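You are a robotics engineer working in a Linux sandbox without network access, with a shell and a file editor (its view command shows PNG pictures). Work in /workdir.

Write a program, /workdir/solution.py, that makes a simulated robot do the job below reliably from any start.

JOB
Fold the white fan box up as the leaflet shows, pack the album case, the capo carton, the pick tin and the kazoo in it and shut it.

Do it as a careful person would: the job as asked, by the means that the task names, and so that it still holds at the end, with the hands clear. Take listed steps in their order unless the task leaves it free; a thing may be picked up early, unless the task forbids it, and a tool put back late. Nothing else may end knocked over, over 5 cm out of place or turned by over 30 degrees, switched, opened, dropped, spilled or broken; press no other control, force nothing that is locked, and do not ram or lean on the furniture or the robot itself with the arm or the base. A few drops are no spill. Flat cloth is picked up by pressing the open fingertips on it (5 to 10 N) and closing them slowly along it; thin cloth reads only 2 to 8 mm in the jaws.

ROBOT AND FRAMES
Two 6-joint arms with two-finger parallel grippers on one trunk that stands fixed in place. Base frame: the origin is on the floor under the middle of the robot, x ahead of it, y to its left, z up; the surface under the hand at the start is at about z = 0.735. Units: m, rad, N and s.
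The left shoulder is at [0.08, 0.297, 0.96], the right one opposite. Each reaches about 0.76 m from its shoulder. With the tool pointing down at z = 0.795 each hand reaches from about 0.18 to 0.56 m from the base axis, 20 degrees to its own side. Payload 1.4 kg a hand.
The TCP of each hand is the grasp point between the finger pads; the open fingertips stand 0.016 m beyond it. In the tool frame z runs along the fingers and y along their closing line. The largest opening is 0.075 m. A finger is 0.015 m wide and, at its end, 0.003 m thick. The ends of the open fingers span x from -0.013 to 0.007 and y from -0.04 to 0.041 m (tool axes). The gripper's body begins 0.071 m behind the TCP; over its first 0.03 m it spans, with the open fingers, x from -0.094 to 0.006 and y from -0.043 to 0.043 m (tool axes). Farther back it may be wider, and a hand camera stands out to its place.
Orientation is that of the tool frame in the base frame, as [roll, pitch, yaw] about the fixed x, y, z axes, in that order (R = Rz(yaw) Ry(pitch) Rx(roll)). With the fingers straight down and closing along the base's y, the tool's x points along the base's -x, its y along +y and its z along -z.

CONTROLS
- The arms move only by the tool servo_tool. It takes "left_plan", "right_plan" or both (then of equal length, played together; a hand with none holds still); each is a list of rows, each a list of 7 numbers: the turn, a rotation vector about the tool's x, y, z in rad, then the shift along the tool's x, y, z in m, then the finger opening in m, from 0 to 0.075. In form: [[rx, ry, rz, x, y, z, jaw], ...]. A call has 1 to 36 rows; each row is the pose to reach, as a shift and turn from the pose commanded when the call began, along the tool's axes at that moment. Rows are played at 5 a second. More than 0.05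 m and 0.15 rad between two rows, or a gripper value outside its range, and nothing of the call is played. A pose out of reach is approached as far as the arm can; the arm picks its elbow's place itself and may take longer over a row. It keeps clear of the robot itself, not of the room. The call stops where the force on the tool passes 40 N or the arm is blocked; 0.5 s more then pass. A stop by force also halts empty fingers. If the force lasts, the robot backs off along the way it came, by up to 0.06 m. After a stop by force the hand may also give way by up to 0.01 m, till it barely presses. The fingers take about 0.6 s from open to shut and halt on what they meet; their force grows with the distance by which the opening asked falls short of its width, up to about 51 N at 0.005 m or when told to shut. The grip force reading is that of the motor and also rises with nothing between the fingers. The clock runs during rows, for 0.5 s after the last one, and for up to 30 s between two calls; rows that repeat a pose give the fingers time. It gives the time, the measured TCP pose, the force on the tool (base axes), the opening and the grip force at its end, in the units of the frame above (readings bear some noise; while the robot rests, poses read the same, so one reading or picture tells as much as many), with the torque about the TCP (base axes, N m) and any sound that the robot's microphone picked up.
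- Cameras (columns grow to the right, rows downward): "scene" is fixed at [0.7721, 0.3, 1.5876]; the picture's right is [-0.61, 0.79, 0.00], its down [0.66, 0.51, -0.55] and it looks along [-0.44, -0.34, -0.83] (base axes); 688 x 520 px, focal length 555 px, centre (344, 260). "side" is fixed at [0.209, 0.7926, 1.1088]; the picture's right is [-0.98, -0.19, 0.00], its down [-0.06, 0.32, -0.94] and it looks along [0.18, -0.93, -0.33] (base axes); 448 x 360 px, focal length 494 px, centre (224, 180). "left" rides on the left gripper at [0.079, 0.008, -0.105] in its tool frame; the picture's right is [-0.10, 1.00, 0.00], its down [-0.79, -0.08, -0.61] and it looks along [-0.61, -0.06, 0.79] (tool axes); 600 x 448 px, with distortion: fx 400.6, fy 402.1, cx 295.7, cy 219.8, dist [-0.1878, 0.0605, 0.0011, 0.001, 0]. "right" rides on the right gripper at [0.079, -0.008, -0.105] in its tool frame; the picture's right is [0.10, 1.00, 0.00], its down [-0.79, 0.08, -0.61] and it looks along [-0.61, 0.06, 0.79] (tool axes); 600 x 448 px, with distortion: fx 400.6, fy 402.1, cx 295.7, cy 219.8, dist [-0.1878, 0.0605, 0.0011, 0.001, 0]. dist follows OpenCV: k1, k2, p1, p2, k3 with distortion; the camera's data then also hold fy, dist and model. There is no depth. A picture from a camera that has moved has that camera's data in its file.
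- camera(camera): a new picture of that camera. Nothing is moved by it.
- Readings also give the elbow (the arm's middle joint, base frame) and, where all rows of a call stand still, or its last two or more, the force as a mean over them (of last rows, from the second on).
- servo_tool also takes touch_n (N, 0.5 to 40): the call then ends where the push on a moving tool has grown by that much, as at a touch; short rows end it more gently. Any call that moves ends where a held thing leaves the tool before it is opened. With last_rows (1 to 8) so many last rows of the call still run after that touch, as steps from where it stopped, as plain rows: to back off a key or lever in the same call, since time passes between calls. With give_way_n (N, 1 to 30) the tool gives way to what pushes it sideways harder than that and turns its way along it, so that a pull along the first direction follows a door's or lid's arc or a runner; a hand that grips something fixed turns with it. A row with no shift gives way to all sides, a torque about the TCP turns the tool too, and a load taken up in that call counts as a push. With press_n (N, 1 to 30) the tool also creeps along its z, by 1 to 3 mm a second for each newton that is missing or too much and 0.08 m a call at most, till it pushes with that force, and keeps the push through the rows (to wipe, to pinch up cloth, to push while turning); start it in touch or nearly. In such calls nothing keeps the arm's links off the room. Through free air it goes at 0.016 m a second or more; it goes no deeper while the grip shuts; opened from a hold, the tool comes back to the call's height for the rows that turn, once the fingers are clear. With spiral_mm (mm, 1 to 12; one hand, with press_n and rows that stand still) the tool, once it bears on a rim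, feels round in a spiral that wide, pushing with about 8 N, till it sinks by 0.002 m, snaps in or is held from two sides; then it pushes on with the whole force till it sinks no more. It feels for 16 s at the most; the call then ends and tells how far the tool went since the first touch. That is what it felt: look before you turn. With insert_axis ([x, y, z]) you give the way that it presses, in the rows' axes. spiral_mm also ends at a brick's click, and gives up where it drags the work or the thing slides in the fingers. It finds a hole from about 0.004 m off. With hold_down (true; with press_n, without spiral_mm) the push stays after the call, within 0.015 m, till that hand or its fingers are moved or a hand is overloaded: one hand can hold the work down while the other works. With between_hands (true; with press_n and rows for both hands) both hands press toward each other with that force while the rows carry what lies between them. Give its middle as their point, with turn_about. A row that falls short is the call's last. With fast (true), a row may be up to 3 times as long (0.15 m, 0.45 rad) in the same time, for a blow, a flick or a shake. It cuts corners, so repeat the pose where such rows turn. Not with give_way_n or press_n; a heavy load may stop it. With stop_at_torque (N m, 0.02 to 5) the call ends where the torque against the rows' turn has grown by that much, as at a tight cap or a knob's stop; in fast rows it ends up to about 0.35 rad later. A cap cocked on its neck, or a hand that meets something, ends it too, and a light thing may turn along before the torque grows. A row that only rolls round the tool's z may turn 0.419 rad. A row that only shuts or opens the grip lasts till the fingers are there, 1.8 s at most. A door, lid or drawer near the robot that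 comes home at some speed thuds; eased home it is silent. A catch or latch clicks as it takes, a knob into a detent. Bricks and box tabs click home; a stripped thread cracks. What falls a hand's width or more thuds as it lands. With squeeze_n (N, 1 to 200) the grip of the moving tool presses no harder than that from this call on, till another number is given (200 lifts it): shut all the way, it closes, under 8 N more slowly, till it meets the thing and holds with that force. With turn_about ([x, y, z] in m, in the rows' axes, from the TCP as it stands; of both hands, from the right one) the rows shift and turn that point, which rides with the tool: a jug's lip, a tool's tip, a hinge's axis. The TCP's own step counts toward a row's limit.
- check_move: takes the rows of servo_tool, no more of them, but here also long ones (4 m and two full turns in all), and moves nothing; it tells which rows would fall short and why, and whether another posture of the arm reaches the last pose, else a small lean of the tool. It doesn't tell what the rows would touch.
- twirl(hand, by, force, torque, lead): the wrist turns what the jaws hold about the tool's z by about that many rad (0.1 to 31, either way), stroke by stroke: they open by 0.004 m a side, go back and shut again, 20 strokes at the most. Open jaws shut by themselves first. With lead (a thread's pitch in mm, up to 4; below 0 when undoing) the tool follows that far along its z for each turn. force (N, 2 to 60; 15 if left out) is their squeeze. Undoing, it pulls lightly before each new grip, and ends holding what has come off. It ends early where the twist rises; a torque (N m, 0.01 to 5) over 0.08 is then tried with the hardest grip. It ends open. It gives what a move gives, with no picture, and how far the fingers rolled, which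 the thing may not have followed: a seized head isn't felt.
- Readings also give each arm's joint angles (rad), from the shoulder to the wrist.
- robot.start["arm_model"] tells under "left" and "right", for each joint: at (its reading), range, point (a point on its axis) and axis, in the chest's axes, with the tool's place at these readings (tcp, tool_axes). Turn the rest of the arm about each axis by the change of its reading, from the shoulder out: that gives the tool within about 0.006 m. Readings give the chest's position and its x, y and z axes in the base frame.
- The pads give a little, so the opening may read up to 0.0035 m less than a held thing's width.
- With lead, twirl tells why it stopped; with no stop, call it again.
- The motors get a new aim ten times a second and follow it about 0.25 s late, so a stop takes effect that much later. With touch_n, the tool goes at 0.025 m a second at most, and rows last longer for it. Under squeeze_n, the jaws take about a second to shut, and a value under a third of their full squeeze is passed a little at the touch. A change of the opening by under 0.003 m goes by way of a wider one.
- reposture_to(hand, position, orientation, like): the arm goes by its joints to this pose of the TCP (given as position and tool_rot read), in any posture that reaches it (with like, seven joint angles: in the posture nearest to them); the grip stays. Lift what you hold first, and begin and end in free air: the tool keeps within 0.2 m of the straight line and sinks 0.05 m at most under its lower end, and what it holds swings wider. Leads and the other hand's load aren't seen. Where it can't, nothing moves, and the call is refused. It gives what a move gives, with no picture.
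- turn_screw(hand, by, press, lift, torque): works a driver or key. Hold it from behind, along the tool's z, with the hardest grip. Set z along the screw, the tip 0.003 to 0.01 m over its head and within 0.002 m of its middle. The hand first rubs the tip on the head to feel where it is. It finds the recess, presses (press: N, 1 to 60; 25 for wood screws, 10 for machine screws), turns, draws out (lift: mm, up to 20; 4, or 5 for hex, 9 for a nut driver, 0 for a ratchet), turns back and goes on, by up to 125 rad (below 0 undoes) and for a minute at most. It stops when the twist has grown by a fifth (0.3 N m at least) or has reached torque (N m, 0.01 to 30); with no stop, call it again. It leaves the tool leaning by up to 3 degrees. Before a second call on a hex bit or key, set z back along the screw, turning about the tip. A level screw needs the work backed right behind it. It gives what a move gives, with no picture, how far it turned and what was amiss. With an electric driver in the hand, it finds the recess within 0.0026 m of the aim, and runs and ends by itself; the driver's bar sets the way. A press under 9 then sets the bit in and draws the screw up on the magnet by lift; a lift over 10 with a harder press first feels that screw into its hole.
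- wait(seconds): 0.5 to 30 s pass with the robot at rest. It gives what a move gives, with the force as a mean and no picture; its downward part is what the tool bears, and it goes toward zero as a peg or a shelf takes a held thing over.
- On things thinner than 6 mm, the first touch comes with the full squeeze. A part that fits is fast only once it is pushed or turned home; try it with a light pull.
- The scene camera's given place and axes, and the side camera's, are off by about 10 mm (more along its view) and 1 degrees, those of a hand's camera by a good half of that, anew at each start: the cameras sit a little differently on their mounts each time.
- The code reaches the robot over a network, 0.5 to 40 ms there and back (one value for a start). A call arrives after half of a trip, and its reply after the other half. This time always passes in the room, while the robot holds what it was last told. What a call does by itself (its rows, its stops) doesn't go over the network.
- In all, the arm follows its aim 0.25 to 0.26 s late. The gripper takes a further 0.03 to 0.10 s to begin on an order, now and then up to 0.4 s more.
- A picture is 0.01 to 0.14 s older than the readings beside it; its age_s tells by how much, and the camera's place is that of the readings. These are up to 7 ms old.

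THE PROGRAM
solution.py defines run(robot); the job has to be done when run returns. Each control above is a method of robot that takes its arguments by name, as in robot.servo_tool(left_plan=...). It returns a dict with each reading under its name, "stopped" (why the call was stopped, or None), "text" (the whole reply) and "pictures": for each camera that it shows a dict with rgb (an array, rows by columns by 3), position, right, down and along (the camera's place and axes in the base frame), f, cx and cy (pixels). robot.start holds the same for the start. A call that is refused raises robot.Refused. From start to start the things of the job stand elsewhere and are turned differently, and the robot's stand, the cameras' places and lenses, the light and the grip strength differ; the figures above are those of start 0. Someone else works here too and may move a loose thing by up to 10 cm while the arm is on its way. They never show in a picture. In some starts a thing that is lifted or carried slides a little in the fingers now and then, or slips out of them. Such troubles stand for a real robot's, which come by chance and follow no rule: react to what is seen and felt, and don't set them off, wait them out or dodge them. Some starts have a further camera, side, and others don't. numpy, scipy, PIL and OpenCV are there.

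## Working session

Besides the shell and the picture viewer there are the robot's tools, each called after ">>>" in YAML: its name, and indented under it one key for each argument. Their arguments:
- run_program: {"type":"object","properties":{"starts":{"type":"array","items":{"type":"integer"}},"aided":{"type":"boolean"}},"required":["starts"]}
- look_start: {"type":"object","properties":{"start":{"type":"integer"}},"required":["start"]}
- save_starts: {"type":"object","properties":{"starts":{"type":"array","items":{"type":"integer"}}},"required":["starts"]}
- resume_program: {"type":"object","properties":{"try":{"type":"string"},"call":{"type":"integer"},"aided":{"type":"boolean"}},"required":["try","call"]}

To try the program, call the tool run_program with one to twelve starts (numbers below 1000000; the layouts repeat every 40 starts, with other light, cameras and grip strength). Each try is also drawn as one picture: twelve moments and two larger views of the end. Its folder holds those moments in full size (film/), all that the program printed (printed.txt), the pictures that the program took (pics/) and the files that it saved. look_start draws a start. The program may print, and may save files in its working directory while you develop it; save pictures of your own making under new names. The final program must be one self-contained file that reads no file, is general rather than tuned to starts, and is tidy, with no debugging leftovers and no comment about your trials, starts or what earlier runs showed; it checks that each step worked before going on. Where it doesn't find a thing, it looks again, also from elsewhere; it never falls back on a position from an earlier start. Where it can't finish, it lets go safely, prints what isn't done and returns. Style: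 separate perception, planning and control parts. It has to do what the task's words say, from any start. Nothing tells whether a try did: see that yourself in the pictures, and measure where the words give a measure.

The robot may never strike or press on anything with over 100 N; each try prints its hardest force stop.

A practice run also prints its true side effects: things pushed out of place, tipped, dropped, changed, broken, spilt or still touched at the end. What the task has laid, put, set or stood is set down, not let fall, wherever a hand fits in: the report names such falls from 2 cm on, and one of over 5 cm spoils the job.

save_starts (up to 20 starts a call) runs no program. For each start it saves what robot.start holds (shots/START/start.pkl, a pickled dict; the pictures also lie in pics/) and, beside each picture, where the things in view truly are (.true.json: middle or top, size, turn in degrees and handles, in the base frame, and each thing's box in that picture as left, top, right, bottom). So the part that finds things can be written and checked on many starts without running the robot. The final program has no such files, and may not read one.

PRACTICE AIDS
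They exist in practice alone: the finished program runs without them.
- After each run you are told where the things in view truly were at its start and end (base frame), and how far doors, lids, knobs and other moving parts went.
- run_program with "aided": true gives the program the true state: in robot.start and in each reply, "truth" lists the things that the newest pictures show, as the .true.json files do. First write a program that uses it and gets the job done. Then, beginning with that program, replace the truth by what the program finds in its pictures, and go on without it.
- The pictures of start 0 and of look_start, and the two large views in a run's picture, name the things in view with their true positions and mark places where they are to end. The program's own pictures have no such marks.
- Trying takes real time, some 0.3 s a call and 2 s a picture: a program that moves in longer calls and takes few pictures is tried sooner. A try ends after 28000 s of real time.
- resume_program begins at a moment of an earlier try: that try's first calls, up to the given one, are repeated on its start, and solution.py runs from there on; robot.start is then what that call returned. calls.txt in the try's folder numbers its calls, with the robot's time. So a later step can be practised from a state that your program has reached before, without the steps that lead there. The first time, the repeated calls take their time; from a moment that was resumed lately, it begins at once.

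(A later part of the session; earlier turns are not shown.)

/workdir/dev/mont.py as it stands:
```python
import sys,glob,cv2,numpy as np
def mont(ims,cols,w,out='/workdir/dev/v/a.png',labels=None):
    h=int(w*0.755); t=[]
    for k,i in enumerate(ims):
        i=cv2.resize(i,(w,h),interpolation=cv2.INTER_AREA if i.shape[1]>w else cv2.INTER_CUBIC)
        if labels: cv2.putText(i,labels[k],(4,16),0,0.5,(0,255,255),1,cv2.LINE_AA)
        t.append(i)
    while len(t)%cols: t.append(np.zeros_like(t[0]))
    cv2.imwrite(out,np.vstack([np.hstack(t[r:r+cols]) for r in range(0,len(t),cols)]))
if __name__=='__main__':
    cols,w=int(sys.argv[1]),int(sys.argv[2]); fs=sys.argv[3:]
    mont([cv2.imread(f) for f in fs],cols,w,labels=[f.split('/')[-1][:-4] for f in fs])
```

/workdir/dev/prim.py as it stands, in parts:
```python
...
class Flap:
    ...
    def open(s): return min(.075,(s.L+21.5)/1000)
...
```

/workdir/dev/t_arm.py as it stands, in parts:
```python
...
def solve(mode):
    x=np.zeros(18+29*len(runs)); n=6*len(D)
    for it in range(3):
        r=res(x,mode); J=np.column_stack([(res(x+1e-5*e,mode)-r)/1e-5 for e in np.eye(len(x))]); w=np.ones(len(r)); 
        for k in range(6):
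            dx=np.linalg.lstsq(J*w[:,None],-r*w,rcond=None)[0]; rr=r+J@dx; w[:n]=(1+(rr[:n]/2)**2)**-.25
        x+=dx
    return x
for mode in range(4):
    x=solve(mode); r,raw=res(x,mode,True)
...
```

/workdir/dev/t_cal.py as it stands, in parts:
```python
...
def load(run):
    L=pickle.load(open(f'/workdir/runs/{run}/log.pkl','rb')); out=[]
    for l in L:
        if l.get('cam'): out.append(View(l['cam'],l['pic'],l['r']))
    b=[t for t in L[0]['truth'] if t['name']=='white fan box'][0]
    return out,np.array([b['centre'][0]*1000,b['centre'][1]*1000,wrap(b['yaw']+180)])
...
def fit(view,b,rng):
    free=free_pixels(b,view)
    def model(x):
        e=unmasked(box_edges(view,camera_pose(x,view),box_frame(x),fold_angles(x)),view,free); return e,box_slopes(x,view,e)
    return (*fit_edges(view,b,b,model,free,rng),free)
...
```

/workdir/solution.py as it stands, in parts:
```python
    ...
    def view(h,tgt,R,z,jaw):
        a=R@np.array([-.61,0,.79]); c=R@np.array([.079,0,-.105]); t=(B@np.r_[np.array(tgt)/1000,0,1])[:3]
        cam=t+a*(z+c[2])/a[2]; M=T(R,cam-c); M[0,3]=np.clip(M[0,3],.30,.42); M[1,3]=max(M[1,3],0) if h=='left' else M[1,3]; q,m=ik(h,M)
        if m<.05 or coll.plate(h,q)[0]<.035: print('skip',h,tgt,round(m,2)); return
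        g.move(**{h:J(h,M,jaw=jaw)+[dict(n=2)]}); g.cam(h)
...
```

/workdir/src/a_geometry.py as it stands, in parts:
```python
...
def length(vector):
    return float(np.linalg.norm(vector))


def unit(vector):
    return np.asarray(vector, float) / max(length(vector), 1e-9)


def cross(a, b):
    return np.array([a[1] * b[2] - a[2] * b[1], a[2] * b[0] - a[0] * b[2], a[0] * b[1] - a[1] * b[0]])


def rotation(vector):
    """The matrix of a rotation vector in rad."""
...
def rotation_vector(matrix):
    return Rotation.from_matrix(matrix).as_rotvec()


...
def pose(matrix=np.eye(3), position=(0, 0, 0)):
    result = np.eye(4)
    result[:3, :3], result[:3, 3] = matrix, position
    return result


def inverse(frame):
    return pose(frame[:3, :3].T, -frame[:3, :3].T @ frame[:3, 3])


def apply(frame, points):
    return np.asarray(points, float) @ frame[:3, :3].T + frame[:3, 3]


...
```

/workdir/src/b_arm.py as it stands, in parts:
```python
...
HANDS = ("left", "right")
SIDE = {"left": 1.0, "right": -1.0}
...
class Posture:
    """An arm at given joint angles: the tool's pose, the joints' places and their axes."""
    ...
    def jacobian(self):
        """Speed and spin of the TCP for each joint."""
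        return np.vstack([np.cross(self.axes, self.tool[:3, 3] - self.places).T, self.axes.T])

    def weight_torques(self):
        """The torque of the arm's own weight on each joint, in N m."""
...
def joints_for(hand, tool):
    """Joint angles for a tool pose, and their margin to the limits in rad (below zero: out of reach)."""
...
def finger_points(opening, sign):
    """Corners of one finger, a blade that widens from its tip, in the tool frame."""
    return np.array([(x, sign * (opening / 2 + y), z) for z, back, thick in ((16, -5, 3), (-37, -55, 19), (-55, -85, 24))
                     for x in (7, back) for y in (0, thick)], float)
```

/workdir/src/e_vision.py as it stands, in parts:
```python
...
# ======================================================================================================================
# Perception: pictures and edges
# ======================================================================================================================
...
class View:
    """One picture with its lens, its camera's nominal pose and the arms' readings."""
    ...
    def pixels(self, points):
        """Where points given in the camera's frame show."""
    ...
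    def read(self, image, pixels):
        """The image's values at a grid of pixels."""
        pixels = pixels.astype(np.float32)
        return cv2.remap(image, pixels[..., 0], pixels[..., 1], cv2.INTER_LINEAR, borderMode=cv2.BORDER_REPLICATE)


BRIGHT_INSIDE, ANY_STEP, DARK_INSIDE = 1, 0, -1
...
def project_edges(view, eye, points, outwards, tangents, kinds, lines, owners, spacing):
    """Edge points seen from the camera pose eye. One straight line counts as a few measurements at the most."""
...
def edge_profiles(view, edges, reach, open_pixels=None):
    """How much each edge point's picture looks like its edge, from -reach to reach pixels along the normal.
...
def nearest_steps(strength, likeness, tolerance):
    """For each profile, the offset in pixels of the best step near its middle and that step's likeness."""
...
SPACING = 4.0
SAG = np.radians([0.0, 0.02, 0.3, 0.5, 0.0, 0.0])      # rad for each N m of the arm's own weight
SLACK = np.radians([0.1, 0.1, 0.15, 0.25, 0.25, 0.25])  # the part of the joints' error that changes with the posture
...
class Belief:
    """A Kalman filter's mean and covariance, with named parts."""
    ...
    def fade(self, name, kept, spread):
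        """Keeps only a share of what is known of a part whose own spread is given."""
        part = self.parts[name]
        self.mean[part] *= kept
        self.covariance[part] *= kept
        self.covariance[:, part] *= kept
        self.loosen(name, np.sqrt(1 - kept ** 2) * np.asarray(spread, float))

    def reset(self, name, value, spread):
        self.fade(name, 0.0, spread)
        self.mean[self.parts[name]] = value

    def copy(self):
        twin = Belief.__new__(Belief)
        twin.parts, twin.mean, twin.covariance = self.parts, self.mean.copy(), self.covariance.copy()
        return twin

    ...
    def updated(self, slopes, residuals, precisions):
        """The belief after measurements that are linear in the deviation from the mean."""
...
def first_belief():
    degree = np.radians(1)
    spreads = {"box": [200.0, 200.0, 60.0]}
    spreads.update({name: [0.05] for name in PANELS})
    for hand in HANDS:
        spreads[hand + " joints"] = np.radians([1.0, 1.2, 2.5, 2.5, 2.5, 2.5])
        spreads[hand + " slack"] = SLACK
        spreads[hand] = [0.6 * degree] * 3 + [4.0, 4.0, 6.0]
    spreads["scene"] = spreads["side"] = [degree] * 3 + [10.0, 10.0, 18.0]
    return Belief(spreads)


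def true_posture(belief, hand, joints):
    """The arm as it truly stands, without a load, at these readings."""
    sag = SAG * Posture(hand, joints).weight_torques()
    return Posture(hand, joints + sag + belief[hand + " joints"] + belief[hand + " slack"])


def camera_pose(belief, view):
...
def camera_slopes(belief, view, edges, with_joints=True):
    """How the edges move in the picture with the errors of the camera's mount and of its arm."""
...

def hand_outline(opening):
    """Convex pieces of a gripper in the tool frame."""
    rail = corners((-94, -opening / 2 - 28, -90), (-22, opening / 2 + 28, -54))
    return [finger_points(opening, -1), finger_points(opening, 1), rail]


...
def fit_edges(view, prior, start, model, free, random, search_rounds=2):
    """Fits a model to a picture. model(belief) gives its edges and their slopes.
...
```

```bash
cd /workdir/dev; sed -i 's/^SAG = np.radians(\[0.0, 0.02, 0.3, 0.5, 0.0, 0.0\])/SAG = np.radians([0.0, 0.07, 0.12, 0.6, 0.6, 0.0])/' ../src/e_vision.py; python3 - <<'E'
s=open('t_arm.py').read(); exec(s[:s.index("for mode in range(4):")])
x=solve(1); per=x[18:].reshape(len(runs),-1); DOWN=np.diag([-1.,1,-1])
for h,k in(('left',3),('right',15)):
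  for p in((300,250,800),(380,150,760),(400,0,760),(300,250,980),(400,300,800)):
    M=pose(DOWN,np.array(p)*[1,SIDE[h],1]); q=joints_for(h,M)[0]; g=Posture(h,q).weight_torques()
    print(h,p,*[np.round(Posture(h,q+a[k:k+6]+x[:6]*g).tool[:3,3]-M[:3,3]) for a in per])
print(np.degrees(per[:,3:9]),np.degrees(per[:,15:21]))
E
```

```text
left (300, 250, 800) [ 2. -4. -5.] [ 3. -0.  1.] [ 3. -2.  0.] [3. 2. 1.]
left (380, 150, 760) [  3. -11.   1.] [ 1.  2. -1.] [ 2. -3.  0.] [ 2.  3. -1.]
left (400, 0, 760) [  2. -20.   2.] [-1.  5. -4.] [ 1. -4. -0.] [ 2.  4. -2.]
left (300, 250, 980) [  7.  -5. -14.] [1. 0. 3.] [ 2. -2. -1.] [1. 2. 2.]
left (400, 300, 800) [ 5. -9. -1.] [ 1.  2. -1.] [ 3. -2.  0.] [ 1.  3. -0.]
right (300, 250, 800) [-2.  1.  1.] [-3.  6.  5.] [-2.  1.  1.] [ 3. -1. -2.]
right (380, 150, 760) [-2.  1.  1.] [-5.  3.  3.] [-2. -0.  1.] [ 3.  2. -0.]
right (400, 0, 760) [-2.  1.  0.] [-7. -1.  2.] [-1. -1.  1.] [ 3.  5. -1.]
right (300, 250, 980) [-3.  1. -1.] [-7.  5.  7.] [-3.  0. -1.] [ 4. -0. -5.]
right (400, 300, 800) [-2.  1.  1.] [-5.  5.  3.] [-2.  0.  1.] [ 3.  1. -1.]
[[ 3.01 -5.09  6.53 -9.11  4.78  6.38]
 [-1.05  0.9  -2.37  1.7  -2.59 -4.41]
 [ 0.15 -1.23  0.38 -1.64 -0.35  0.1 ]
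 [-0.51 -0.06 -1.22  0.56 -0.22 -1.3 ]] [[ 0.21 -1.38  0.68 -0.75 -0.07  0.1 ]
 [-0.66  0.34 -2.31  3.43 -2.33  3.27]
 [-0.32 -1.52  0.87 -0.97 -1.03 -0.98]
 [ 0.91 -2.32  2.2  -3.72  2.15  1.8 ]]
```

```bash
cd /workdir/dev; python3 - <<'E'
s=open('../src/e_vision.py').read()
s=s.replace('''        spreads[hand + " joints"] = np.radians([1.0, 1.2, 2.5, 2.5, 2.5, 2.5])''','''        spreads[hand + " joints"] = np.radians([1.5, 2.3, 3.0, 4.2, 2.6, 3.3])''')
s=s.replace('''    return Belief(spreads)
''','''    belief = Belief(spreads)
    for hand in HANDS:
        # However large the joints' errors are, they leave the TCP within some mm in the middle of the arm's range.
        middle = Posture(hand, joints_for(hand, pose(np.diag([-1, 1, -1]), (320, 230 * SIDE[hand], 790)))[0])
        slopes = np.zeros((3, len(belief.mean)))
        slopes[:, belief.parts[hand + " joints"]] = middle.jacobian()[:3]
        belief = belief.updated(slopes, np.zeros(3), np.full(3, 1 / 5.0 ** 2))
    return belief
''').replace("sag = SAG * Posture(hand, joints).weight_torques()","sag = SAG * (Posture(hand, joints).weight_torques() - [0, 7, 0, 0, 0, 0])")
s=s.replace("spreads[hand] = [0.6 * degree] * 3 + [4.0, 4.0, 6.0]","spreads[hand] = [0.5 * degree] * 3 + [4.0, 4.0, 7.0]")
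open('../src/e_vision.py','w').write(s)
E
cat > t_fing.py <<'E'
from t_cal import *
runs=['059_start2','059_start8','059_start12','059_start19']; rng=np.random.default_rng(0); F=[]
for run in runs:
    views,tr=load(run); b=first_belief(); b.reset('box',tr,[.5,.5,.4]); qs=[]
    for v in views:
        if v.camera in HANDS: b.fade(v.camera+' slack',0,SLACK)
        b,e,m,free=fit(v,b,rng); qs.append((m@e.weights)/max(e.weights.sum(),1e-9))
    print(run,np.array(qs))
    for v in views:
        if v.camera in HANDS: er=b[v.camera]; F.append((run,v,inverse(v.tools[v.camera])@v.nominal@pose(rotation(er[:3]),er[3:]),b.covariance[b.parts[v.camera],b.parts[v.camera]]))
pickle.dump(F,open('/tmp/F.pkl','wb')); ims=[]
for run,v,C,_ in [F[i] for i in(16,18,19,26,28,47)]:
    k=5; w=v.openings[v.camera]
    for sg in(-1,1):
        P=v.pixels(apply(inverse(C),finger_points(w,sg))); c=(P[0]+[0,35]).astype(int); im=cv2.resize(v.rgb[c[1]-55:c[1]+55,c[0]-73:c[0]+73,::-1],None,fx=k,fy=k,interpolation=cv2.INTER_CUBIC); im=(255*(im/255)**.6).astype(np.uint8)
        Q=((P-c+[73,55]+.5)*k).astype(int)
        for a,b_ in((0,1),(0,2),(1,3),(2,3),(0,4),(1,5),(2,6),(3,7)): cv2.line(im,tuple(Q[a]),tuple(Q[b_]),(0,255,0),1)
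        ims.append(im)
mont(ims,4,440)
E
python3 t_fing.py
```

```text
059_start2 [0.8  0.74 0.87 0.85 0.91 0.83 0.78 0.83 0.87 0.86 0.74 0.78 0.76 0.81 0.84 0.81 0.84 0.8 ]
059_start8 [0.73 0.71 0.8  0.89 0.8  0.84 0.65 0.81 0.79 0.75 0.78 0.75 0.87 0.83 0.89 0.87 0.83]
059_start12 [0.75 0.71 0.78 0.83 0.78 0.79 0.69 0.8  0.83 0.78 0.81 0.73 0.53 0.78 0.63 0.55 0.73]
059_start19 [0.72 0.75 0.84 0.82 0.87 0.82 0.5  0.61 0.83 0.76 0.79 0.83 0.78 0.85 0.65 0.84 0.79 0.83]
```

View /workdir/dev/v/a.png

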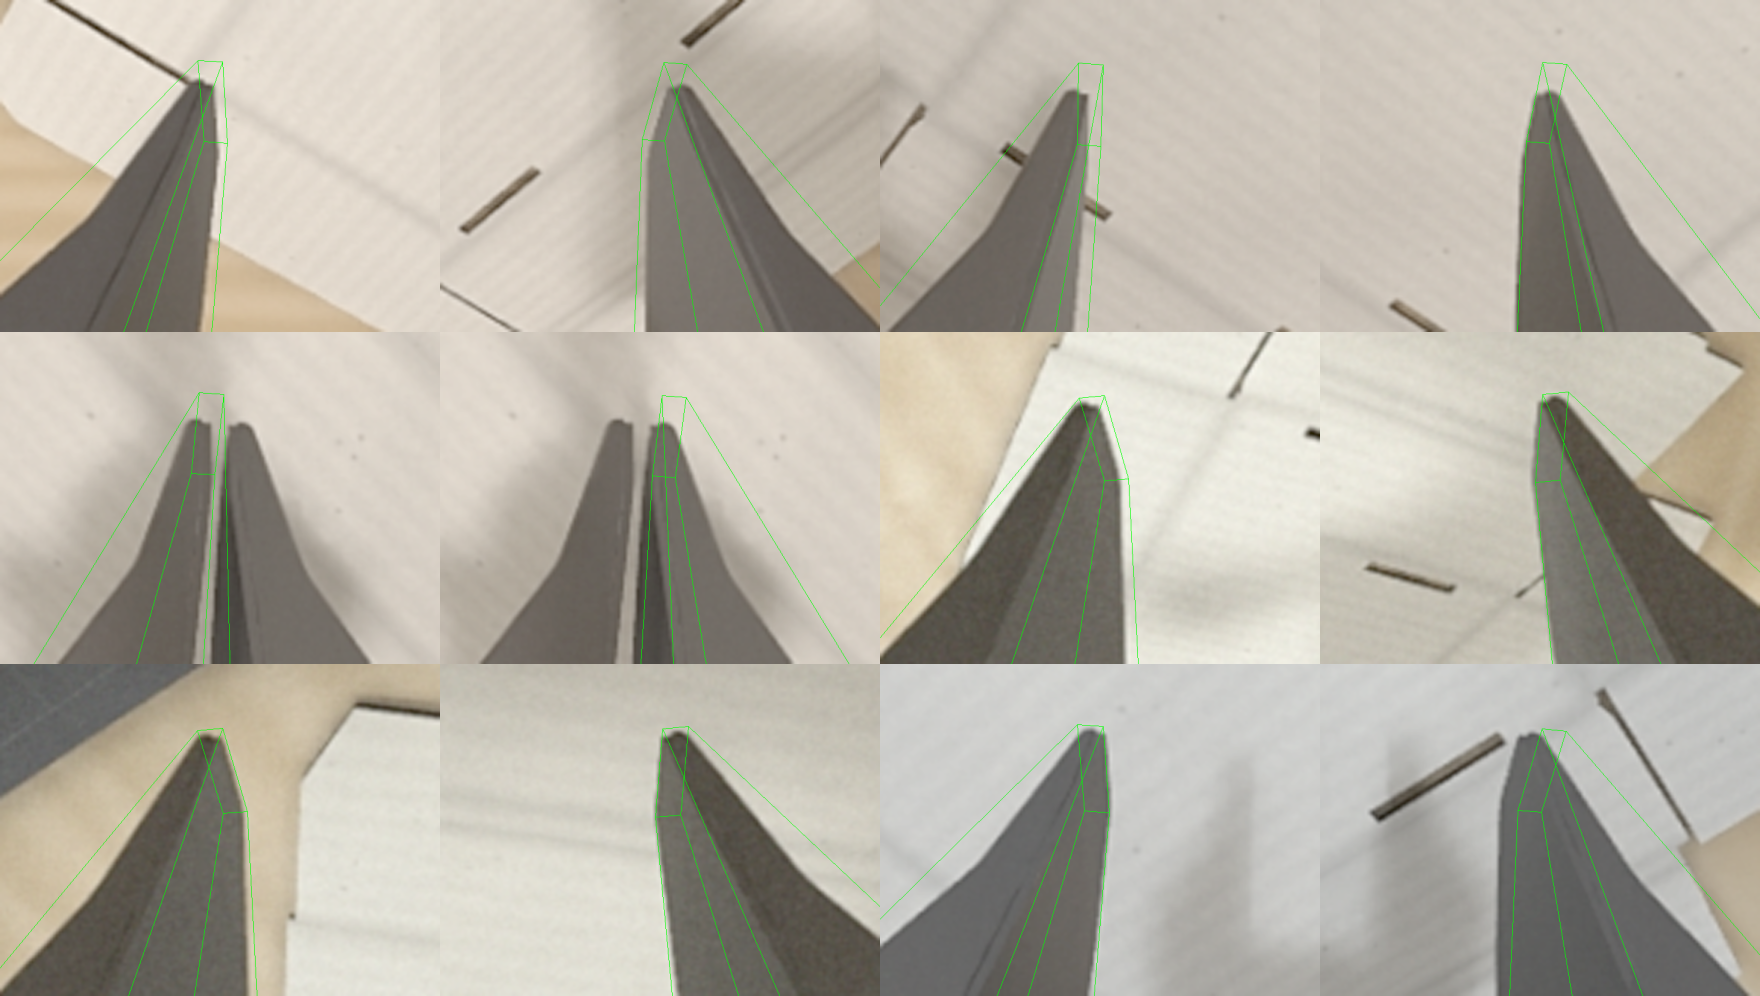

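```bash
cd /workdir/dev; python3 - <<'E'
s=open('../src/e_vision.py').read()
s=s.replace('''def hand_outline(opening):''','''# The outline of an open finger as the hand's camera sees it: x, distance from the pad's plane, z.
FINGER_OUTLINE = np.array([(7, 15.0, -28), (7, 4.8, -2.5), (7, 2.6, 15.6), (7, 0, 15.6), (-5, 0, 16), (-45, 0, -26.4)])


def finger_edges(belief, view):
    """The outlines of the camera's own fingers, and their slopes."""
    hand = view.camera
    tool = true_posture(belief, hand, view.joints[hand]).tool
    eye = camera_pose(belief, view)
    points, outwards, tangents, lines = [], [], [], []
    for sign in (-1, 1):
        outline = apply(tool, (FINGER_OUTLINE + Y * view.openings[hand] / 2) * [1, sign, 1])
        for number, (start, end) in enumerate(zip(outline, outline[1:])):
            count = max(2, int(length(end - start) / 1.5))
            for share in np.linspace(0.15, 0.85, count):
                point = start + share * (end - start)
                outward = unit(cross(end - start, point - eye[:3, 3]))
                points.append(point)
                outwards.append(outward * np.sign(outward @ (point - outline.mean(0))))
                tangents.append(unit(end - start))
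                lines.append(number + 5 * (sign > 0))
    lines = np.array(lines)
    edges = project_edges(view, eye, np.array(points), np.array(outwards), np.array(tangents),
                          np.full(len(lines), DARK_INSIDE), lines, lines, 6.0)
    return edges, camera_slopes(belief, view, edges, with_joints=False)


def hand_outline(opening):''')
open('../src/e_vision.py','w').write(s)
E
cat > t_fing2.py <<'E'
from t_cal import *
import glob
F=pickle.load(open('/tmp/F.pkl','rb')); rng=np.random.default_rng(0)
items=[]
for run,v,C,cov in F:
    if v.openings[v.camera]>35:
        b=first_belief(); E=inverse(inverse(v.tools[v.camera])@v.nominal)@C; p=b.parts[v.camera]; b.mean[p]=np.r_[rotation_vector(E[:3,:3]),E[:3,3]]; b.covariance[p,p]=cov*2; items.append((v,b))
for s in range(40):
    d=pickle.load(open(f'/workdir/shots/{s}/start.pkl','rb'))
    for h in HANDS: items.append((View(h,d['pictures'][h],d),first_belief()))
for it in range(4):
    rows=[];rhs=[];qs=[];ms=[]
    for v,b in items:
        r,e,m=fit_edges(v,b,b,lambda x:finger_edges(x,v),None,rng); q=m@e.weights/e.weights.sum(); qs.append(q); ms.append(r[v.camera])
        if q<.45: continue
        e,S=finger_edges(r,v); off,lk=nearest_steps(*edge_profiles(v,e,8),2.5); p=b.parts[v.camera]; S=S[:,p]; off=off+S@(r[v.camera]-b[v.camera]); O=V.FINGER_OUTLINE.copy(); G=[]
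        for idx in((0,1),(1,1),(1,2),(2,1),((2,3),2),(4,0),(5,0),((0,1,2,3),0),((3,4,5),1)):
            V.FINGER_OUTLINE[idx]+=.01; e2,_=finger_edges(r,v); V.FINGER_OUTLINE[:]=O; G.append(((e2.pixels-e.pixels)*e.normals).sum(1)/.01)
        G=np.array(G).T; w=e.weights*lk*(abs(off-S@(r[v.camera]-b[v.camera]))<4)/.7**2; L=np.linalg.cholesky(np.linalg.inv(np.diag(1/(w+1e-6))+S@b.covariance[p,p]@S.T)).T
        rows.append(L@G); rhs.append(L@off)
    A=np.vstack(rows); d=np.linalg.solve(A.T@A+np.diag([.1]*7+[10,10]),A.T@np.concatenate(rhs)); print(d,np.median(qs),np.mean(np.array(qs)>.45))
    for idx,x in zip(((0,1),(1,1),(1,2),(2,1),((2,3),2),(4,0),(5,0),((0,1,2,3),0),((3,4,5),1)),d): V.FINGER_OUTLINE[idx]+=x
print(V.FINGER_OUTLINE); ms=np.array(ms[-80:])[np.array(qs[-80:])>.5]; print(len(ms),ms.mean(0)*([57.3]*3+[1]*3),ms.std(0)*([57.3]*3+[1]*3)); print(np.array(qs))
E
python3 t_fing2.py
```

```text
Traceback (most recent call last):
  File "/workdir/dev/t_fing2.py", line 18, in <module>
    V.FINGER_OUTLINE[idx]+=.01; e2,_=finger_edges(r,v); V.FINGER_OUTLINE[:]=O; G.append(((e2.pixels-e.pixels)*e.normals).sum(1)/.01)
                                                                                          ~~~~~~~~~^~~~~~~~~
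ValueError: operands could not be broadcast together with shapes (154,2) (156,2) 
```

```bash
cd /workdir/dev; python3 - <<'E'
s=open('../src/e_vision.py').read()
s=s.replace('''            count = max(2, int(length(end - start) / 1.5))
            for share in np.linspace(0.15, 0.85, count):''','''            for share in np.linspace(0.15, 0.85, 12):''').replace("lines, lines, 6.0)","lines, lines, 2.0)")
s=s.replace("    return edges, camera_slopes(belief, view, edges, with_joints=False)","    edges = replace(edges, weights=np.maximum(edges.weights, 0.2))\n    return edges, camera_slopes(belief, view, edges, with_joints=False)")
open('../src/e_vision.py','w').write(s)
E
sed -i 's/e2,_=finger_edges(r,v); V.FINGER_OUTLINE\[:\]=O; G.append(((e2.pixels-e.pixels)\*e.normals).sum(1)\/.01)/e2,_=finger_edges(r,v); V.FINGER_OUTLINE[:]=O; G.append(((e2.pixels-e.pixels)*e.normals).sum(1)\/.01 if len(e2)==len(e) else np.zeros(len(e)))/' t_fing2.py; time python3 t_fing2.py
```

```text
[-0.85  1.61 -4.78  0.05  0.03 -1.72  9.16 -0.78  0.03] 0.4701924960811696 0.64
[ 0.31  1.09 -4.13  0.1  -0.08 -0.79 -0.87 -0.39  0.14] 0.7397582495525838 0.96
[ 0.22  0.19  0.04  0.12  0.13 -0.33 -0.35 -0.25  0.08] 0.8052191263603563 0.952
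[ 0.1   0.1   0.03  0.09  0.09 -0.14 -0.15 -0.09  0.07] 0.8111658252674412 0.952
[[  5.49  14.78 -28.  ]
 [  5.49   7.78 -11.34]
 [  5.49   2.96  15.77]
 [  5.49   0.32  15.77]
 [ -7.98   0.32  16.  ]
 [-37.2    0.32 -26.4 ]]
79 [ 0.03 -0.04 -0.   -0.66 -0.35  0.62] [0.19 0.15 0.3  3.05 3.23 6.91]
[0.85 0.85 0.84 0.85 0.89 0.81 0.85 0.8  0.86 0.85 0.85 0.88 0.74 0.77 0.71 0.7  0.62 0.43 0.61 0.9  0.75 0.91 0.52 0.87 0.88 0.84 0.89 0.82 0.74 0.84 0.79 0.69 0.87
 0.57 0.43 0.44 0.38 0.43 0.47 0.46 0.45 0.78 0.77 0.89 0.56 0.9  0.82 0.89 0.88 0.84 0.82 0.85 0.87 0.64 0.89 0.82 0.79 0.8  0.76 0.34 0.76 0.85 0.89 0.66 0.88 0.64
 0.8  0.74 0.78 0.75 0.77 0.69 0.84 0.72 0.8  0.71 0.89 0.85 0.74 0.84 0.84 0.69 0.83 0.85 0.81 0.85 0.9  0.86 0.8  0.63 0.88 0.83 0.83 0.87 0.86 0.79 0.77 0.88 0.82
 0.71 0.72 0.72 0.87 0.73 0.89 0.85 0.85 0.64 0.79 0.84 0.9  0.87 0.79 0.62 0.91 0.64 0.81 0.64 0.82 0.88 0.79 0.56 0.81 0.68 0.8 ]
real	0m37.064s
user	1m12.267s
sys	0m0.364s
```

```bash
cd /workdir; python3 - <<'E'
s=open('src/e_vision.py').read()
s=s.replace("np.array([(7, 15.0, -28), (7, 4.8, -2.5), (7, 2.6, 15.6), (7, 0, 15.6), (-5, 0, 16), (-45, 0, -26.4)])","np.array([(5.8, 14.6, -28), (5.8, 7.6, -11.3), (5.8, 2.8, 15.8), (5.8, 0.2, 15.8), (-7.7, 0.2, 16),\n                           (-37, 0.2, -26.4)])")
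s=s.replace("[0.5 * degree] * 3 + [4.0, 4.0, 7.0]","[0.35 * degree] * 3 + [3.5, 3.5, 7.0]")
open('src/e_vision.py','w').write(s)
s=open('src/b_arm.py').read()
s=s.replace("((16, -5, 3), (-37, -55, 19), (-55, -85, 24))","((16, -8, 3), (-37, -48, 19), (-55, -85, 24))").replace("for x in (7, back)","for x in (6, back)")
open('src/b_arm.py','w').write(s)
E
for r in 037 038 042 046 047; do echo "== $r"; tail -n +4 runs/${r}_start0/solution.py; cut -c1-200 runs/${r}_start0/printed.txt | grep -v '^  \*'; done
```

```text
== 037
def run(robot,G):
    g=Rig2(robot,'/workdir/runs/036_start0/ears.pkl'); G.append(g); B=g.mem['B']
    ear(g,B,-1,-1,lean2(85,12,25))
    g.move(right=[at(B,[-30,-100,130],ori(30))])
    unhold(g,'left'); g.cam('scene'); B=g.mem['B']=g.box(); print(g.angles())
    hold(g,B,(0,-40),lean2(0,5,25),18); g.mark('held')
    c=Chain(g,B,-15); print(c.R(0)[:,2]); c.lift()
    g.cam('scene'); print(g.angles()); g.mem['B']=g.box(); g.mark('lifted')
  tip [-65.3 -54.7  40.6] [-64.5 -50.2  41.5] box [0.415, -0.119, 0.737] y177.0 t0 | LBE=93 LFE=84 LLW=1 LS=78 RBE=140 RFE=85 RLW=0 RS=76
box [0.415, -0.119, 0.737] y177.0 t0 | LBE=93 LFE=84 LLW=1 LS=78 RBE=82 RFE=85 RLW=0 RS=69
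MARK held call 91
[ 0.3  0.  -1. ]
  edge: w=40.8 A[ -3.  150.6   4.6] B[ -3.  191.4   2.7] f=[-3.   8.6  2.8] box [0.419, -0.12, 0.736] y178.0 t0 | LBE=85 LFE=84 LLW=1 LS=89 RBE=82 RFE=85 RLW=0 RS=69
  lift: w=41.0 A[ -2.9 149.6  21.2] B[ -3.  190.5  19.4] f=[-0.5  7.  -0.6] box [0.419, -0.12, 0.736] y178.0 t0 | FW=4 IW=3 LBE=85 LFE=84 LLW=1 LS=89 RBE=82 RFE=85 RLW=0 RS=69 WT=4
  lift: w=40.5 A[-3.1 98.6 65.7] B[ -1.9 138.6  59.3] f=[-1.8  0.8 -0.5] box [0.419, -0.12, 0.736] y178.0 t0 | LBE=85 LFE=84 LLW=1 LS=89 RBE=82 RFE=85 RLW=0 RS=69
  lift: w=40.5 A[-3.9 79.9 90.1] B[ -3.5 120.2  85.3] f=[-2.2  1.9 -0.3] box [0.419, -0.12, 0.736] y178.0 t0 | LBE=85 LFE=84 LLW=1 LS=89 RBE=82 RFE=85 RLW=0 RS=69
  lift: w=40.5 A[ -5.9  32.1 102.3] B[-5.7 72.5 99.4] f=[-3.6  3.7 -0.2] box [0.419, -0.12, 0.736] y178.0 t0 | LBE=85 LFE=84 LLW=1 LS=89 RBE=82 RFE=85 RLW=0 RS=69
box [0.419, -0.12, 0.736] y178.0 t0 | LBE=84 LFE=84 LLW=1 LS=89 RBE=82 RFE=85 RLW=0 RS=69
MARK lifted call 99
== 038
def run(robot,G):
    g=Rig2(robot,'/workdir/runs/037_start0/lifted.pkl'); G.append(g); B=g.mem['B']
    unhold(g,'right'); W=lambda r,t:wallgrip(B,-1,-40,r,t,33)
    g.move(right=[dict(M=W(100,80),jaw=.045),W(16,80),dict(M=W(16,84),jaw=0,n=6)],squeeze_n=200); print(g.r['right_width'],g.angles())
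    g.cam('scene'); B=g.mem['B']=g.box(); g.mark('held')
    c=Chain(g,B,-18,10); scoop(g,c,B,g.des['right']); g.cam('scene'); g.mark('scooped')
    rollover(g,c)
    g.cam('scene','left'); print(g.angles()); g.mem['B']=g.box(); g.mark('rolled')
0.0022 box 423,-116 y-2 t0 | LBE=84 LFE=84 LS=78 RBE=82 RFE=85 RS=82
MARK held call 102
  rolled: w=2.7 A[ 15.  209.   49.1] B[ 15.  211.2  47.5] f=[ 0.2  0.1 -0.1] box 426,-119 y-2 t13 | RS=86
  edge: w=2.7 A[ 16.1 184.8   5.5] B[ 16.1 187.    4. ] f=[-1.   1.9  0.4] box 425,-122 y-2 t13 | 
  down: w=2.4 A[ 14.1 173.8  18.8] B[ 14.1 175.8  17.4] f=[ 0.2  0.8 -1.7] box 414,-133 y-4 t0 | FW=9 IW=4 WT=5
  60: w=2.7 A[ 13.1 129.9  81.5] B[ 13.1 132.1  79.9] f=[-2.5  3.3 -0.6] box 414,-133 y-4 t0 | FW=46 IW=8 WT=9
MARK scooped call 107
  90: w=40.0 A[ 10.8  76.2 101.2] B[ 11.2 111.1  81.7] f=[-2.1  2.7  0.7] box 414,-133 y-4 t0 | FW=80 LFE=87 RFE=88
  roll45: w=39.7 A[ 8.4 47.6 84.9] B[ 8.5 85.3 72.6] f=[-3.3  5.5  3.7] box 414,-133 y-4 t0 | FW=91 IW=13 LFE=95 RFE=102 WT=23
  roll90: w=40.0 A[ 8.7 36.5 65.6] B[ 8.9 76.3 61.6] f=[-2.7  2.8  7.6] box 414,-133 y-4 t0 | IW=66 RFE=99 WT=21
  roll135: w=40.2 A[11.3 40.1 60.4] B[11.8 80.3 58.7] f=[-2.9 -0.6 10.8] box 414,-133 y-4 t0 | IW=75 LS=80 RFE=94
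  shut: w=16.5 A[12.  53.7 57.4] B[12.2 70.2 56.4] f=[-1.  -0.4 13.5] box 415,-132 y-4 t0 | FW=90 IW=97 LFE=91 LS=81 RFE=90 WT=18
  press: w=12.4 A[12.2 56.2 57.1] B[12.4 68.6 56.2] f=[-3.1  1.9 18. ] box 415,-132 y-4 t0 | IW=109 WT=12
box 415,-132 y-4 t0 | 
MARK rolled call 115
== 042
def run(robot,G):
    g=Rig2(robot,'/workdir/runs/038_start0/scooped.pkl'); G.append(g); g.cam('scene'); B=g.box()
    c=Chain(g,B,-18,10); print(g.angles())
    H=B@T(np.eye(3),[-.0915,0,.0012]); E=g.true('right')
    g.move(right=[dict(M=H@T(rv(Y*np.radians(5)),[0,0,0])@inv(H)@E,F=[0,0,-10],n=3)]); K=inv(g.true('right'))@B; track=lambda:flat(g.true('right')@K); c.st('up')
    w=.046; a=c.pa(w); z=c.pa(.0095)
    c.go([dict(M=c.M(106,85,32,c.pa(.01)),F=c.F(-2.3,.6),at=a,jaw=.01,n=3),dict(M=c.M(84,84,32,a),F=c.F(-3,0),at=a,jaw=.03,n=4)]); c.st('90')
    def arc(ps,r,lam,f,dr,j):
        p=np.radians(ps); return dict(M=c.M(80-r*np.sin(p),57+r*np.cos(p),lam,c.pa(j)),F=c.F(-f*np.cos(p)-dr*np.sin(p),-f*np.sin(p)+dr*np.cos(p)),at=c.pa(j),n=2,jaw=j)
    for ps in ([(15,27,30,8,0,.03),(30,27,28,9,0,.03),(45,27,25,10,1,.03)],[(60,27,22,11,2,.03),(75,27,18,12,3,.03)],[(90,27,14,13,3,.03)]):
        c.B=track(); c.go([arc(*p) for p in ps]); c.st('roll%d'%ps[-1][0])
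    g.wait(3); c.st('w'); g.mark('level')
    c.go([dict(M=c.M(41,52,3,a),F=c.F(-3,-11),at=a,jaw=w,n=4),dict(M=c.M(41,30,0,a),F=c.F(1,-12),at=a,n=4),dict(M=c.M(41,8,0,a),F=c.F(1,-14),at=a,n=4)]); c.st('down')
    c.go([dict(M=c.M(73,8,0,z),F=[0,0,-10],at=z,jaw=0,n=14)],squeeze_n=30); c.st('shut')
    c.go([dict(F=[0,0,-10],at=z,n=6)],squeeze_n=200); c.st('full')
    for k in range(2): g.wait(4); c.st('w')
    g.mark('pinched')
    for k in range(2):
        c.go([dict(jaw=.016,n=3,F=[0,0,-3],at=z),dict(jaw=0,n=4,F=[0,0,-12],at=z)]); c.st('pump')
    g.cam('scene','left'); print(g.angles())
box 414,-133 y-4 t0 | FW=46 IW=8 LBE=84 LFE=84 LS=78 RBE=82 RFE=85 RS=86 WT=9
  up: w=2.7 A[ 16.4 147.7  81.8] B[ 16.3 149.9  80.2] f=[-0.2  1.9 -0.7] box 414,-133 y-4 t0 | RFE=88 RS=91
  90: w=30.0 A[11.9 83.5 86.6] B[ 12.2 108.6  70.2] f=[-0.7  2.6  2.3] box 414,-133 y-5 t0 | FW=88 IW=5 LFE=89 RFE=90 WT=6
  roll45: w=29.7 A[ 9.3 57.1 76.6] B[ 9.3 83.9 63.8] f=[0.5 6.3 4.9] box 415,-134 y-5 t0 | FW=91 IW=17 LFE=98 RFE=107 WT=36
  roll75: w=30.0 A[ 9.6 50.4 66.9] B[ 9.6 78.9 57.5] f=[-1.3  5.6 11.2] box 415,-134 y-5 t0 | LFE=104 LS=82 RFE=109 WT=60
  roll90: w=30.0 A[10.3 50.3 64.5] B[10.5 79.4 56.9] f=[-3.5  4.8 16.3] box 415,-134 y-5 t0 | WT=63
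  w: w=30.0 A[10.2 50.2 64.5] B[10.4 79.2 57. ] f=[-1.6  3.6 15.8] box 415,-134 y-5 t0 | IW=16 LS=83 RFE=107 WT=65
MARK level call 114
  down: w=46.2 A[-4.2 40.9  6.5] B[-3.9 87.1  6.7] f=[-0.7 -0.4 19. ] box 414,-134 y-5 t0 | FW=88 IW=41 LFE=90 LS=90 RFE=90 WT=97
  shut: w=13.2 A[-3.  70.5  7.4] B[-3.  83.7  7.2] f=[-0.2  0.7 10.4] box 415,-134 y-5 t0 | FW=90 IW=105 LS=88 WT=70
  full: w=8.4 A[-3.  75.3  8.1] B[-3.1 83.7  8. ] f=[ 0.  -1.5  9.9] box 415,-134 y-5 t0 | IW=110
  w: w=8.4 A[-3.1 75.4  8.1] B[-3.1 83.8  8. ] f=[ 0.4 -1.5  9.2] box 415,-133 y-5 t0 | 
  w: w=8.4 A[-2.9 75.6  8.1] B[-2.9 84.   8. ] f=[ 0.3 -1.3  9.2] box 415,-133 y-5 t0 | 
MARK pinched call 119
  pump: w=8.4 A[-1.5 74.9  8. ] B[-1.4 83.3  8. ] f=[ 2.  -2.8 11.2] box 415,-134 y-5 t0 | IW=107 WT=73
  pump: w=8.4 A[-1.2 75.4  7.9] B[-1.2 83.8  7.9] f=[-2.  -0.2 10.8] box 415,-133 y-5 t0 | 
box 415,-133 y-5 t0 | 
== 046
def run(robot,G):
    g=Rig2(robot,'/workdir/runs/044_start0/locked.pkl'); G.append(g); B=g.mem['B']; Rb=B[:3,:3]
    def A():
        a=[g.ang(k) for k in('front wall','wall top','inner wall','left side','right side')]; c=np.radians(np.cumsum(a[:3]))
        return ' '.join(map(str,a))+' tab v %.1f z %.1f'%(81.5+np.cos(c)@[53,7,53.5],1.5+np.sin(c)@[53,7,53.5])+' w %.1f gf %.0f fz %.0f'%(g.r['left_width']*1000,g.r['left_grip_force'],g.f('left')[2])
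    c=Chain(g,B,-18,0); z=c.pa(0)
    settle(g,'left',c.M(77.5,80,0,z),jaw=.03); c.go([dict(M=c.M(77.5,14,0,z),v=.015)]); print(A(),g.tip('left',B,z))
    g.mark('around')
    for j in(.015,.011,.010,.009,.0085,.008,.0075,.007,.0065,.006,.005,.004):
        c.go([dict(jaw=j,n=4)]); print(j,A())
    for j in(.007,.008,.009,.010,.012,.02):
        c.go([dict(jaw=j,n=4)]); print(j,A())
    g.mark('locked')
89.7 69.8 107.2 91.1 91.6 tab v 72.1 z 3.5 w 30.5 gf 0 fz 1 [-3.2 77.2 11.1]
MARK around call 150
0.015 89.7 69.8 107.2 91.1 91.6 tab v 72.1 z 3.5 w 15.4 gf 0 fz 1
0.011 89.7 74.3 104.7 88.9 88.7 tab v 73.8 z 2.9 w 11.1 gf 0 fz 1
0.01 89.7 74.8 104.3 88.8 88.5 tab v 73.9 z 2.9 w 10.3 gf 1 fz 1
0.009 89.8 76.4 103.9 88.5 88.5 tab v 75.0 z 2.7 w 9.5 gf 2 fz 1
0.0085 89.8 76.7 103.6 88.6 88.6 tab v 75.0 z 2.6 w 8.6 gf 30 fz 1
0.008 89.8 76.7 103.6 88.6 88.6 tab v 75.0 z 2.6 w 8.6 gf 30 fz 2
0.0075 89.8 76.7 103.6 88.6 88.6 tab v 75.0 z 2.6 w 8.6 gf 30 fz 2
0.007 89.8 76.7 103.6 88.6 88.6 tab v 75.0 z 2.6 w 8.6 gf 30 fz 2
0.0065 89.8 76.7 103.6 88.6 88.6 tab v 75.0 z 2.6 w 8.6 gf 30 fz 2
0.006 89.8 76.7 103.6 88.6 88.6 tab v 75.0 z 2.6 w 8.6 gf 30 fz 2
0.005 89.8 76.7 103.7 88.6 88.6 tab v 75.1 z 2.6 w 8.6 gf 36 fz 2
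0.004 89.8 76.7 103.7 88.6 88.6 tab v 75.1 z 2.6 w 8.6 gf 36 fz 2
0.007 89.8 76.7 103.7 88.6 88.6 tab v 75.1 z 2.6 w 8.6 gf 37 fz 2
0.008 89.8 76.7 103.7 88.6 88.6 tab v 75.1 z 2.6 w 8.6 gf 37 fz 2
0.009 89.7 77.6 102.7 88.6 88.6 tab v 74.9 z 2.5 w 9.5 gf 3 fz 1
0.01 89.7 77.6 102.7 88.6 88.6 tab v 74.9 z 2.5 w 9.5 gf 3 fz 2
0.012 89.6 77.4 101.6 88.6 88.6 tab v 73.7 z 2.6 w 12.4 gf 0 fz 1
0.02 89.6 77.4 101.6 88.6 88.6 tab v 73.7 z 2.6 w 20.5 gf 0 fz 0
MARK locked call 168
== 047
def run(robot,G):
    g=Rig2(robot,'/workdir/runs/046_start0/locked.pkl'); G.append(g); B=g.box(); Rb=B[:3,:3]
    def A():
        a=[g.ang(k) for k in('front wall','wall top','inner wall','left side','right side')]; c=np.radians(np.cumsum(a[:3]))
        return ' '.join(map(str,a))+' tab v %.1f z %.1f'%(81.5+np.cos(c)@[53,7,53.5],1.5+np.sin(c)@[53,7,53.5])+' w %.1f gf %.0f fz %.0f'%(g.r['left_width']*1000,g.r['left_grip_force'],g.f('left')[2])
    c=Chain(g,B,-18,0); z=c.pa(0)
    c.go([dict(jaw=.03,n=2),c.M(77.5,85,0,z)])
    settle(g,'left',c.M(76,70,0,z),jaw=.002)
    for f in(8,16,24):
        c.go([dict(M=c.M(76,56,0,z),F=[0,0,-f],at=z,n=5)]); print('press',f,A(),g.tip('left',B,z))
    c.go([dict(F=[0,0,0],n=5),c.M(76,90,0,z)]); print(A()); g.mark('pressed')
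    g.move(right=[dict(M=wallgrip(B,-1,-40,16,90,33),jaw=0,n=6)],squeeze_n=200); print(g.r['right_width'],A())
    g.move(right=[dict(M=wallgrip(B,-1,-40,16,93,33),F=[0,0,-6],n=3)]); print(A())
    c=Chain(g,B,-20,0); R=c.R(25); p=fp(0,.007); L=lambda u,z:at(B,[u,50,z],R,p)
    settle(g,'left',L(110,85)); g.move(left=[L(110,42),dict(M=L(97,42),n=3)]); print(A())
    for f in(2,4,7):
        g.move(left=[dict(F=Rb@[-f,0,0],n=4)]); g.wait(1); print(f,g.tip('left',B,p),A())
    g.move(left=[dict(M=L(108,42),F=[0,0,0]),L(108,95)]); g.wait(2); print(A())
    g.move(right=[dict(F=[0,0,0],n=2),dict(jaw=.035,n=3)]); g.wait(2)
    g.cam('scene'); print(A(),g.angles()); g.mem['B']=g.box(); g.mark('locked')
press 8 89.6 80.7 98.4 88.7 88.7 tab v 73.8 z 2.2 w 3.0 gf 0 fz 13 [-5.8 77.4 59.8]
press 16 89.6 80.7 98.4 88.7 88.7 tab v 73.8 z 2.2 w 2.7 gf 0 fz 22 [-4.9 78.5 58.8]
press 24 89.5 82.7 96.4 88.8 88.8 tab v 73.7 z 2.0 w 2.7 gf 0 fz 27 [-6.1 78.  55.4]
89.5 83.0 96.2 88.8 88.8 tab v 73.8 z 1.9 w 2.7 gf 0 fz 0
MARK pressed call 177
0.0022 89.5 82.9 96.2 88.8 91.3 tab v 73.7 z 1.9 w 2.7 gf 0 fz -1
89.5 82.9 96.2 88.8 91.5 tab v 73.7 z 1.9 w 2.7 gf 0 fz -1
89.5 82.9 96.2 88.9 91.5 tab v 73.7 z 1.9 w 2.7 gf 0 fz -2
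2 [96.9 50.5 42.1] 89.5 82.9 96.2 88.9 91.5 tab v 73.7 z 1.9 w 2.7 gf 0 fz -1
4 [94.  50.9 42.3] 89.5 82.9 96.2 91.1 91.5 tab v 73.7 z 1.9 w 2.7 gf 0 fz -0
7 [92.7 50.1 42.7] 89.5 82.9 96.2 91.5 91.5 tab v 73.7 z 1.9 w 2.7 gf 0 fz 1
89.5 82.9 96.2 91.4 91.5 tab v 73.7 z 1.9 w 2.7 gf 0 fz -0
89.5 82.9 96.2 91.4 91.4 tab v 73.7 z 1.9 w 2.7 gf 0 fz -0 box 415,-135 y-4 t0 | FW=90 IW=96 LBE=84 LFE=90 LS=91 RBE=82 RFE=90 RS=91 WT=83
MARK locked call 195
```

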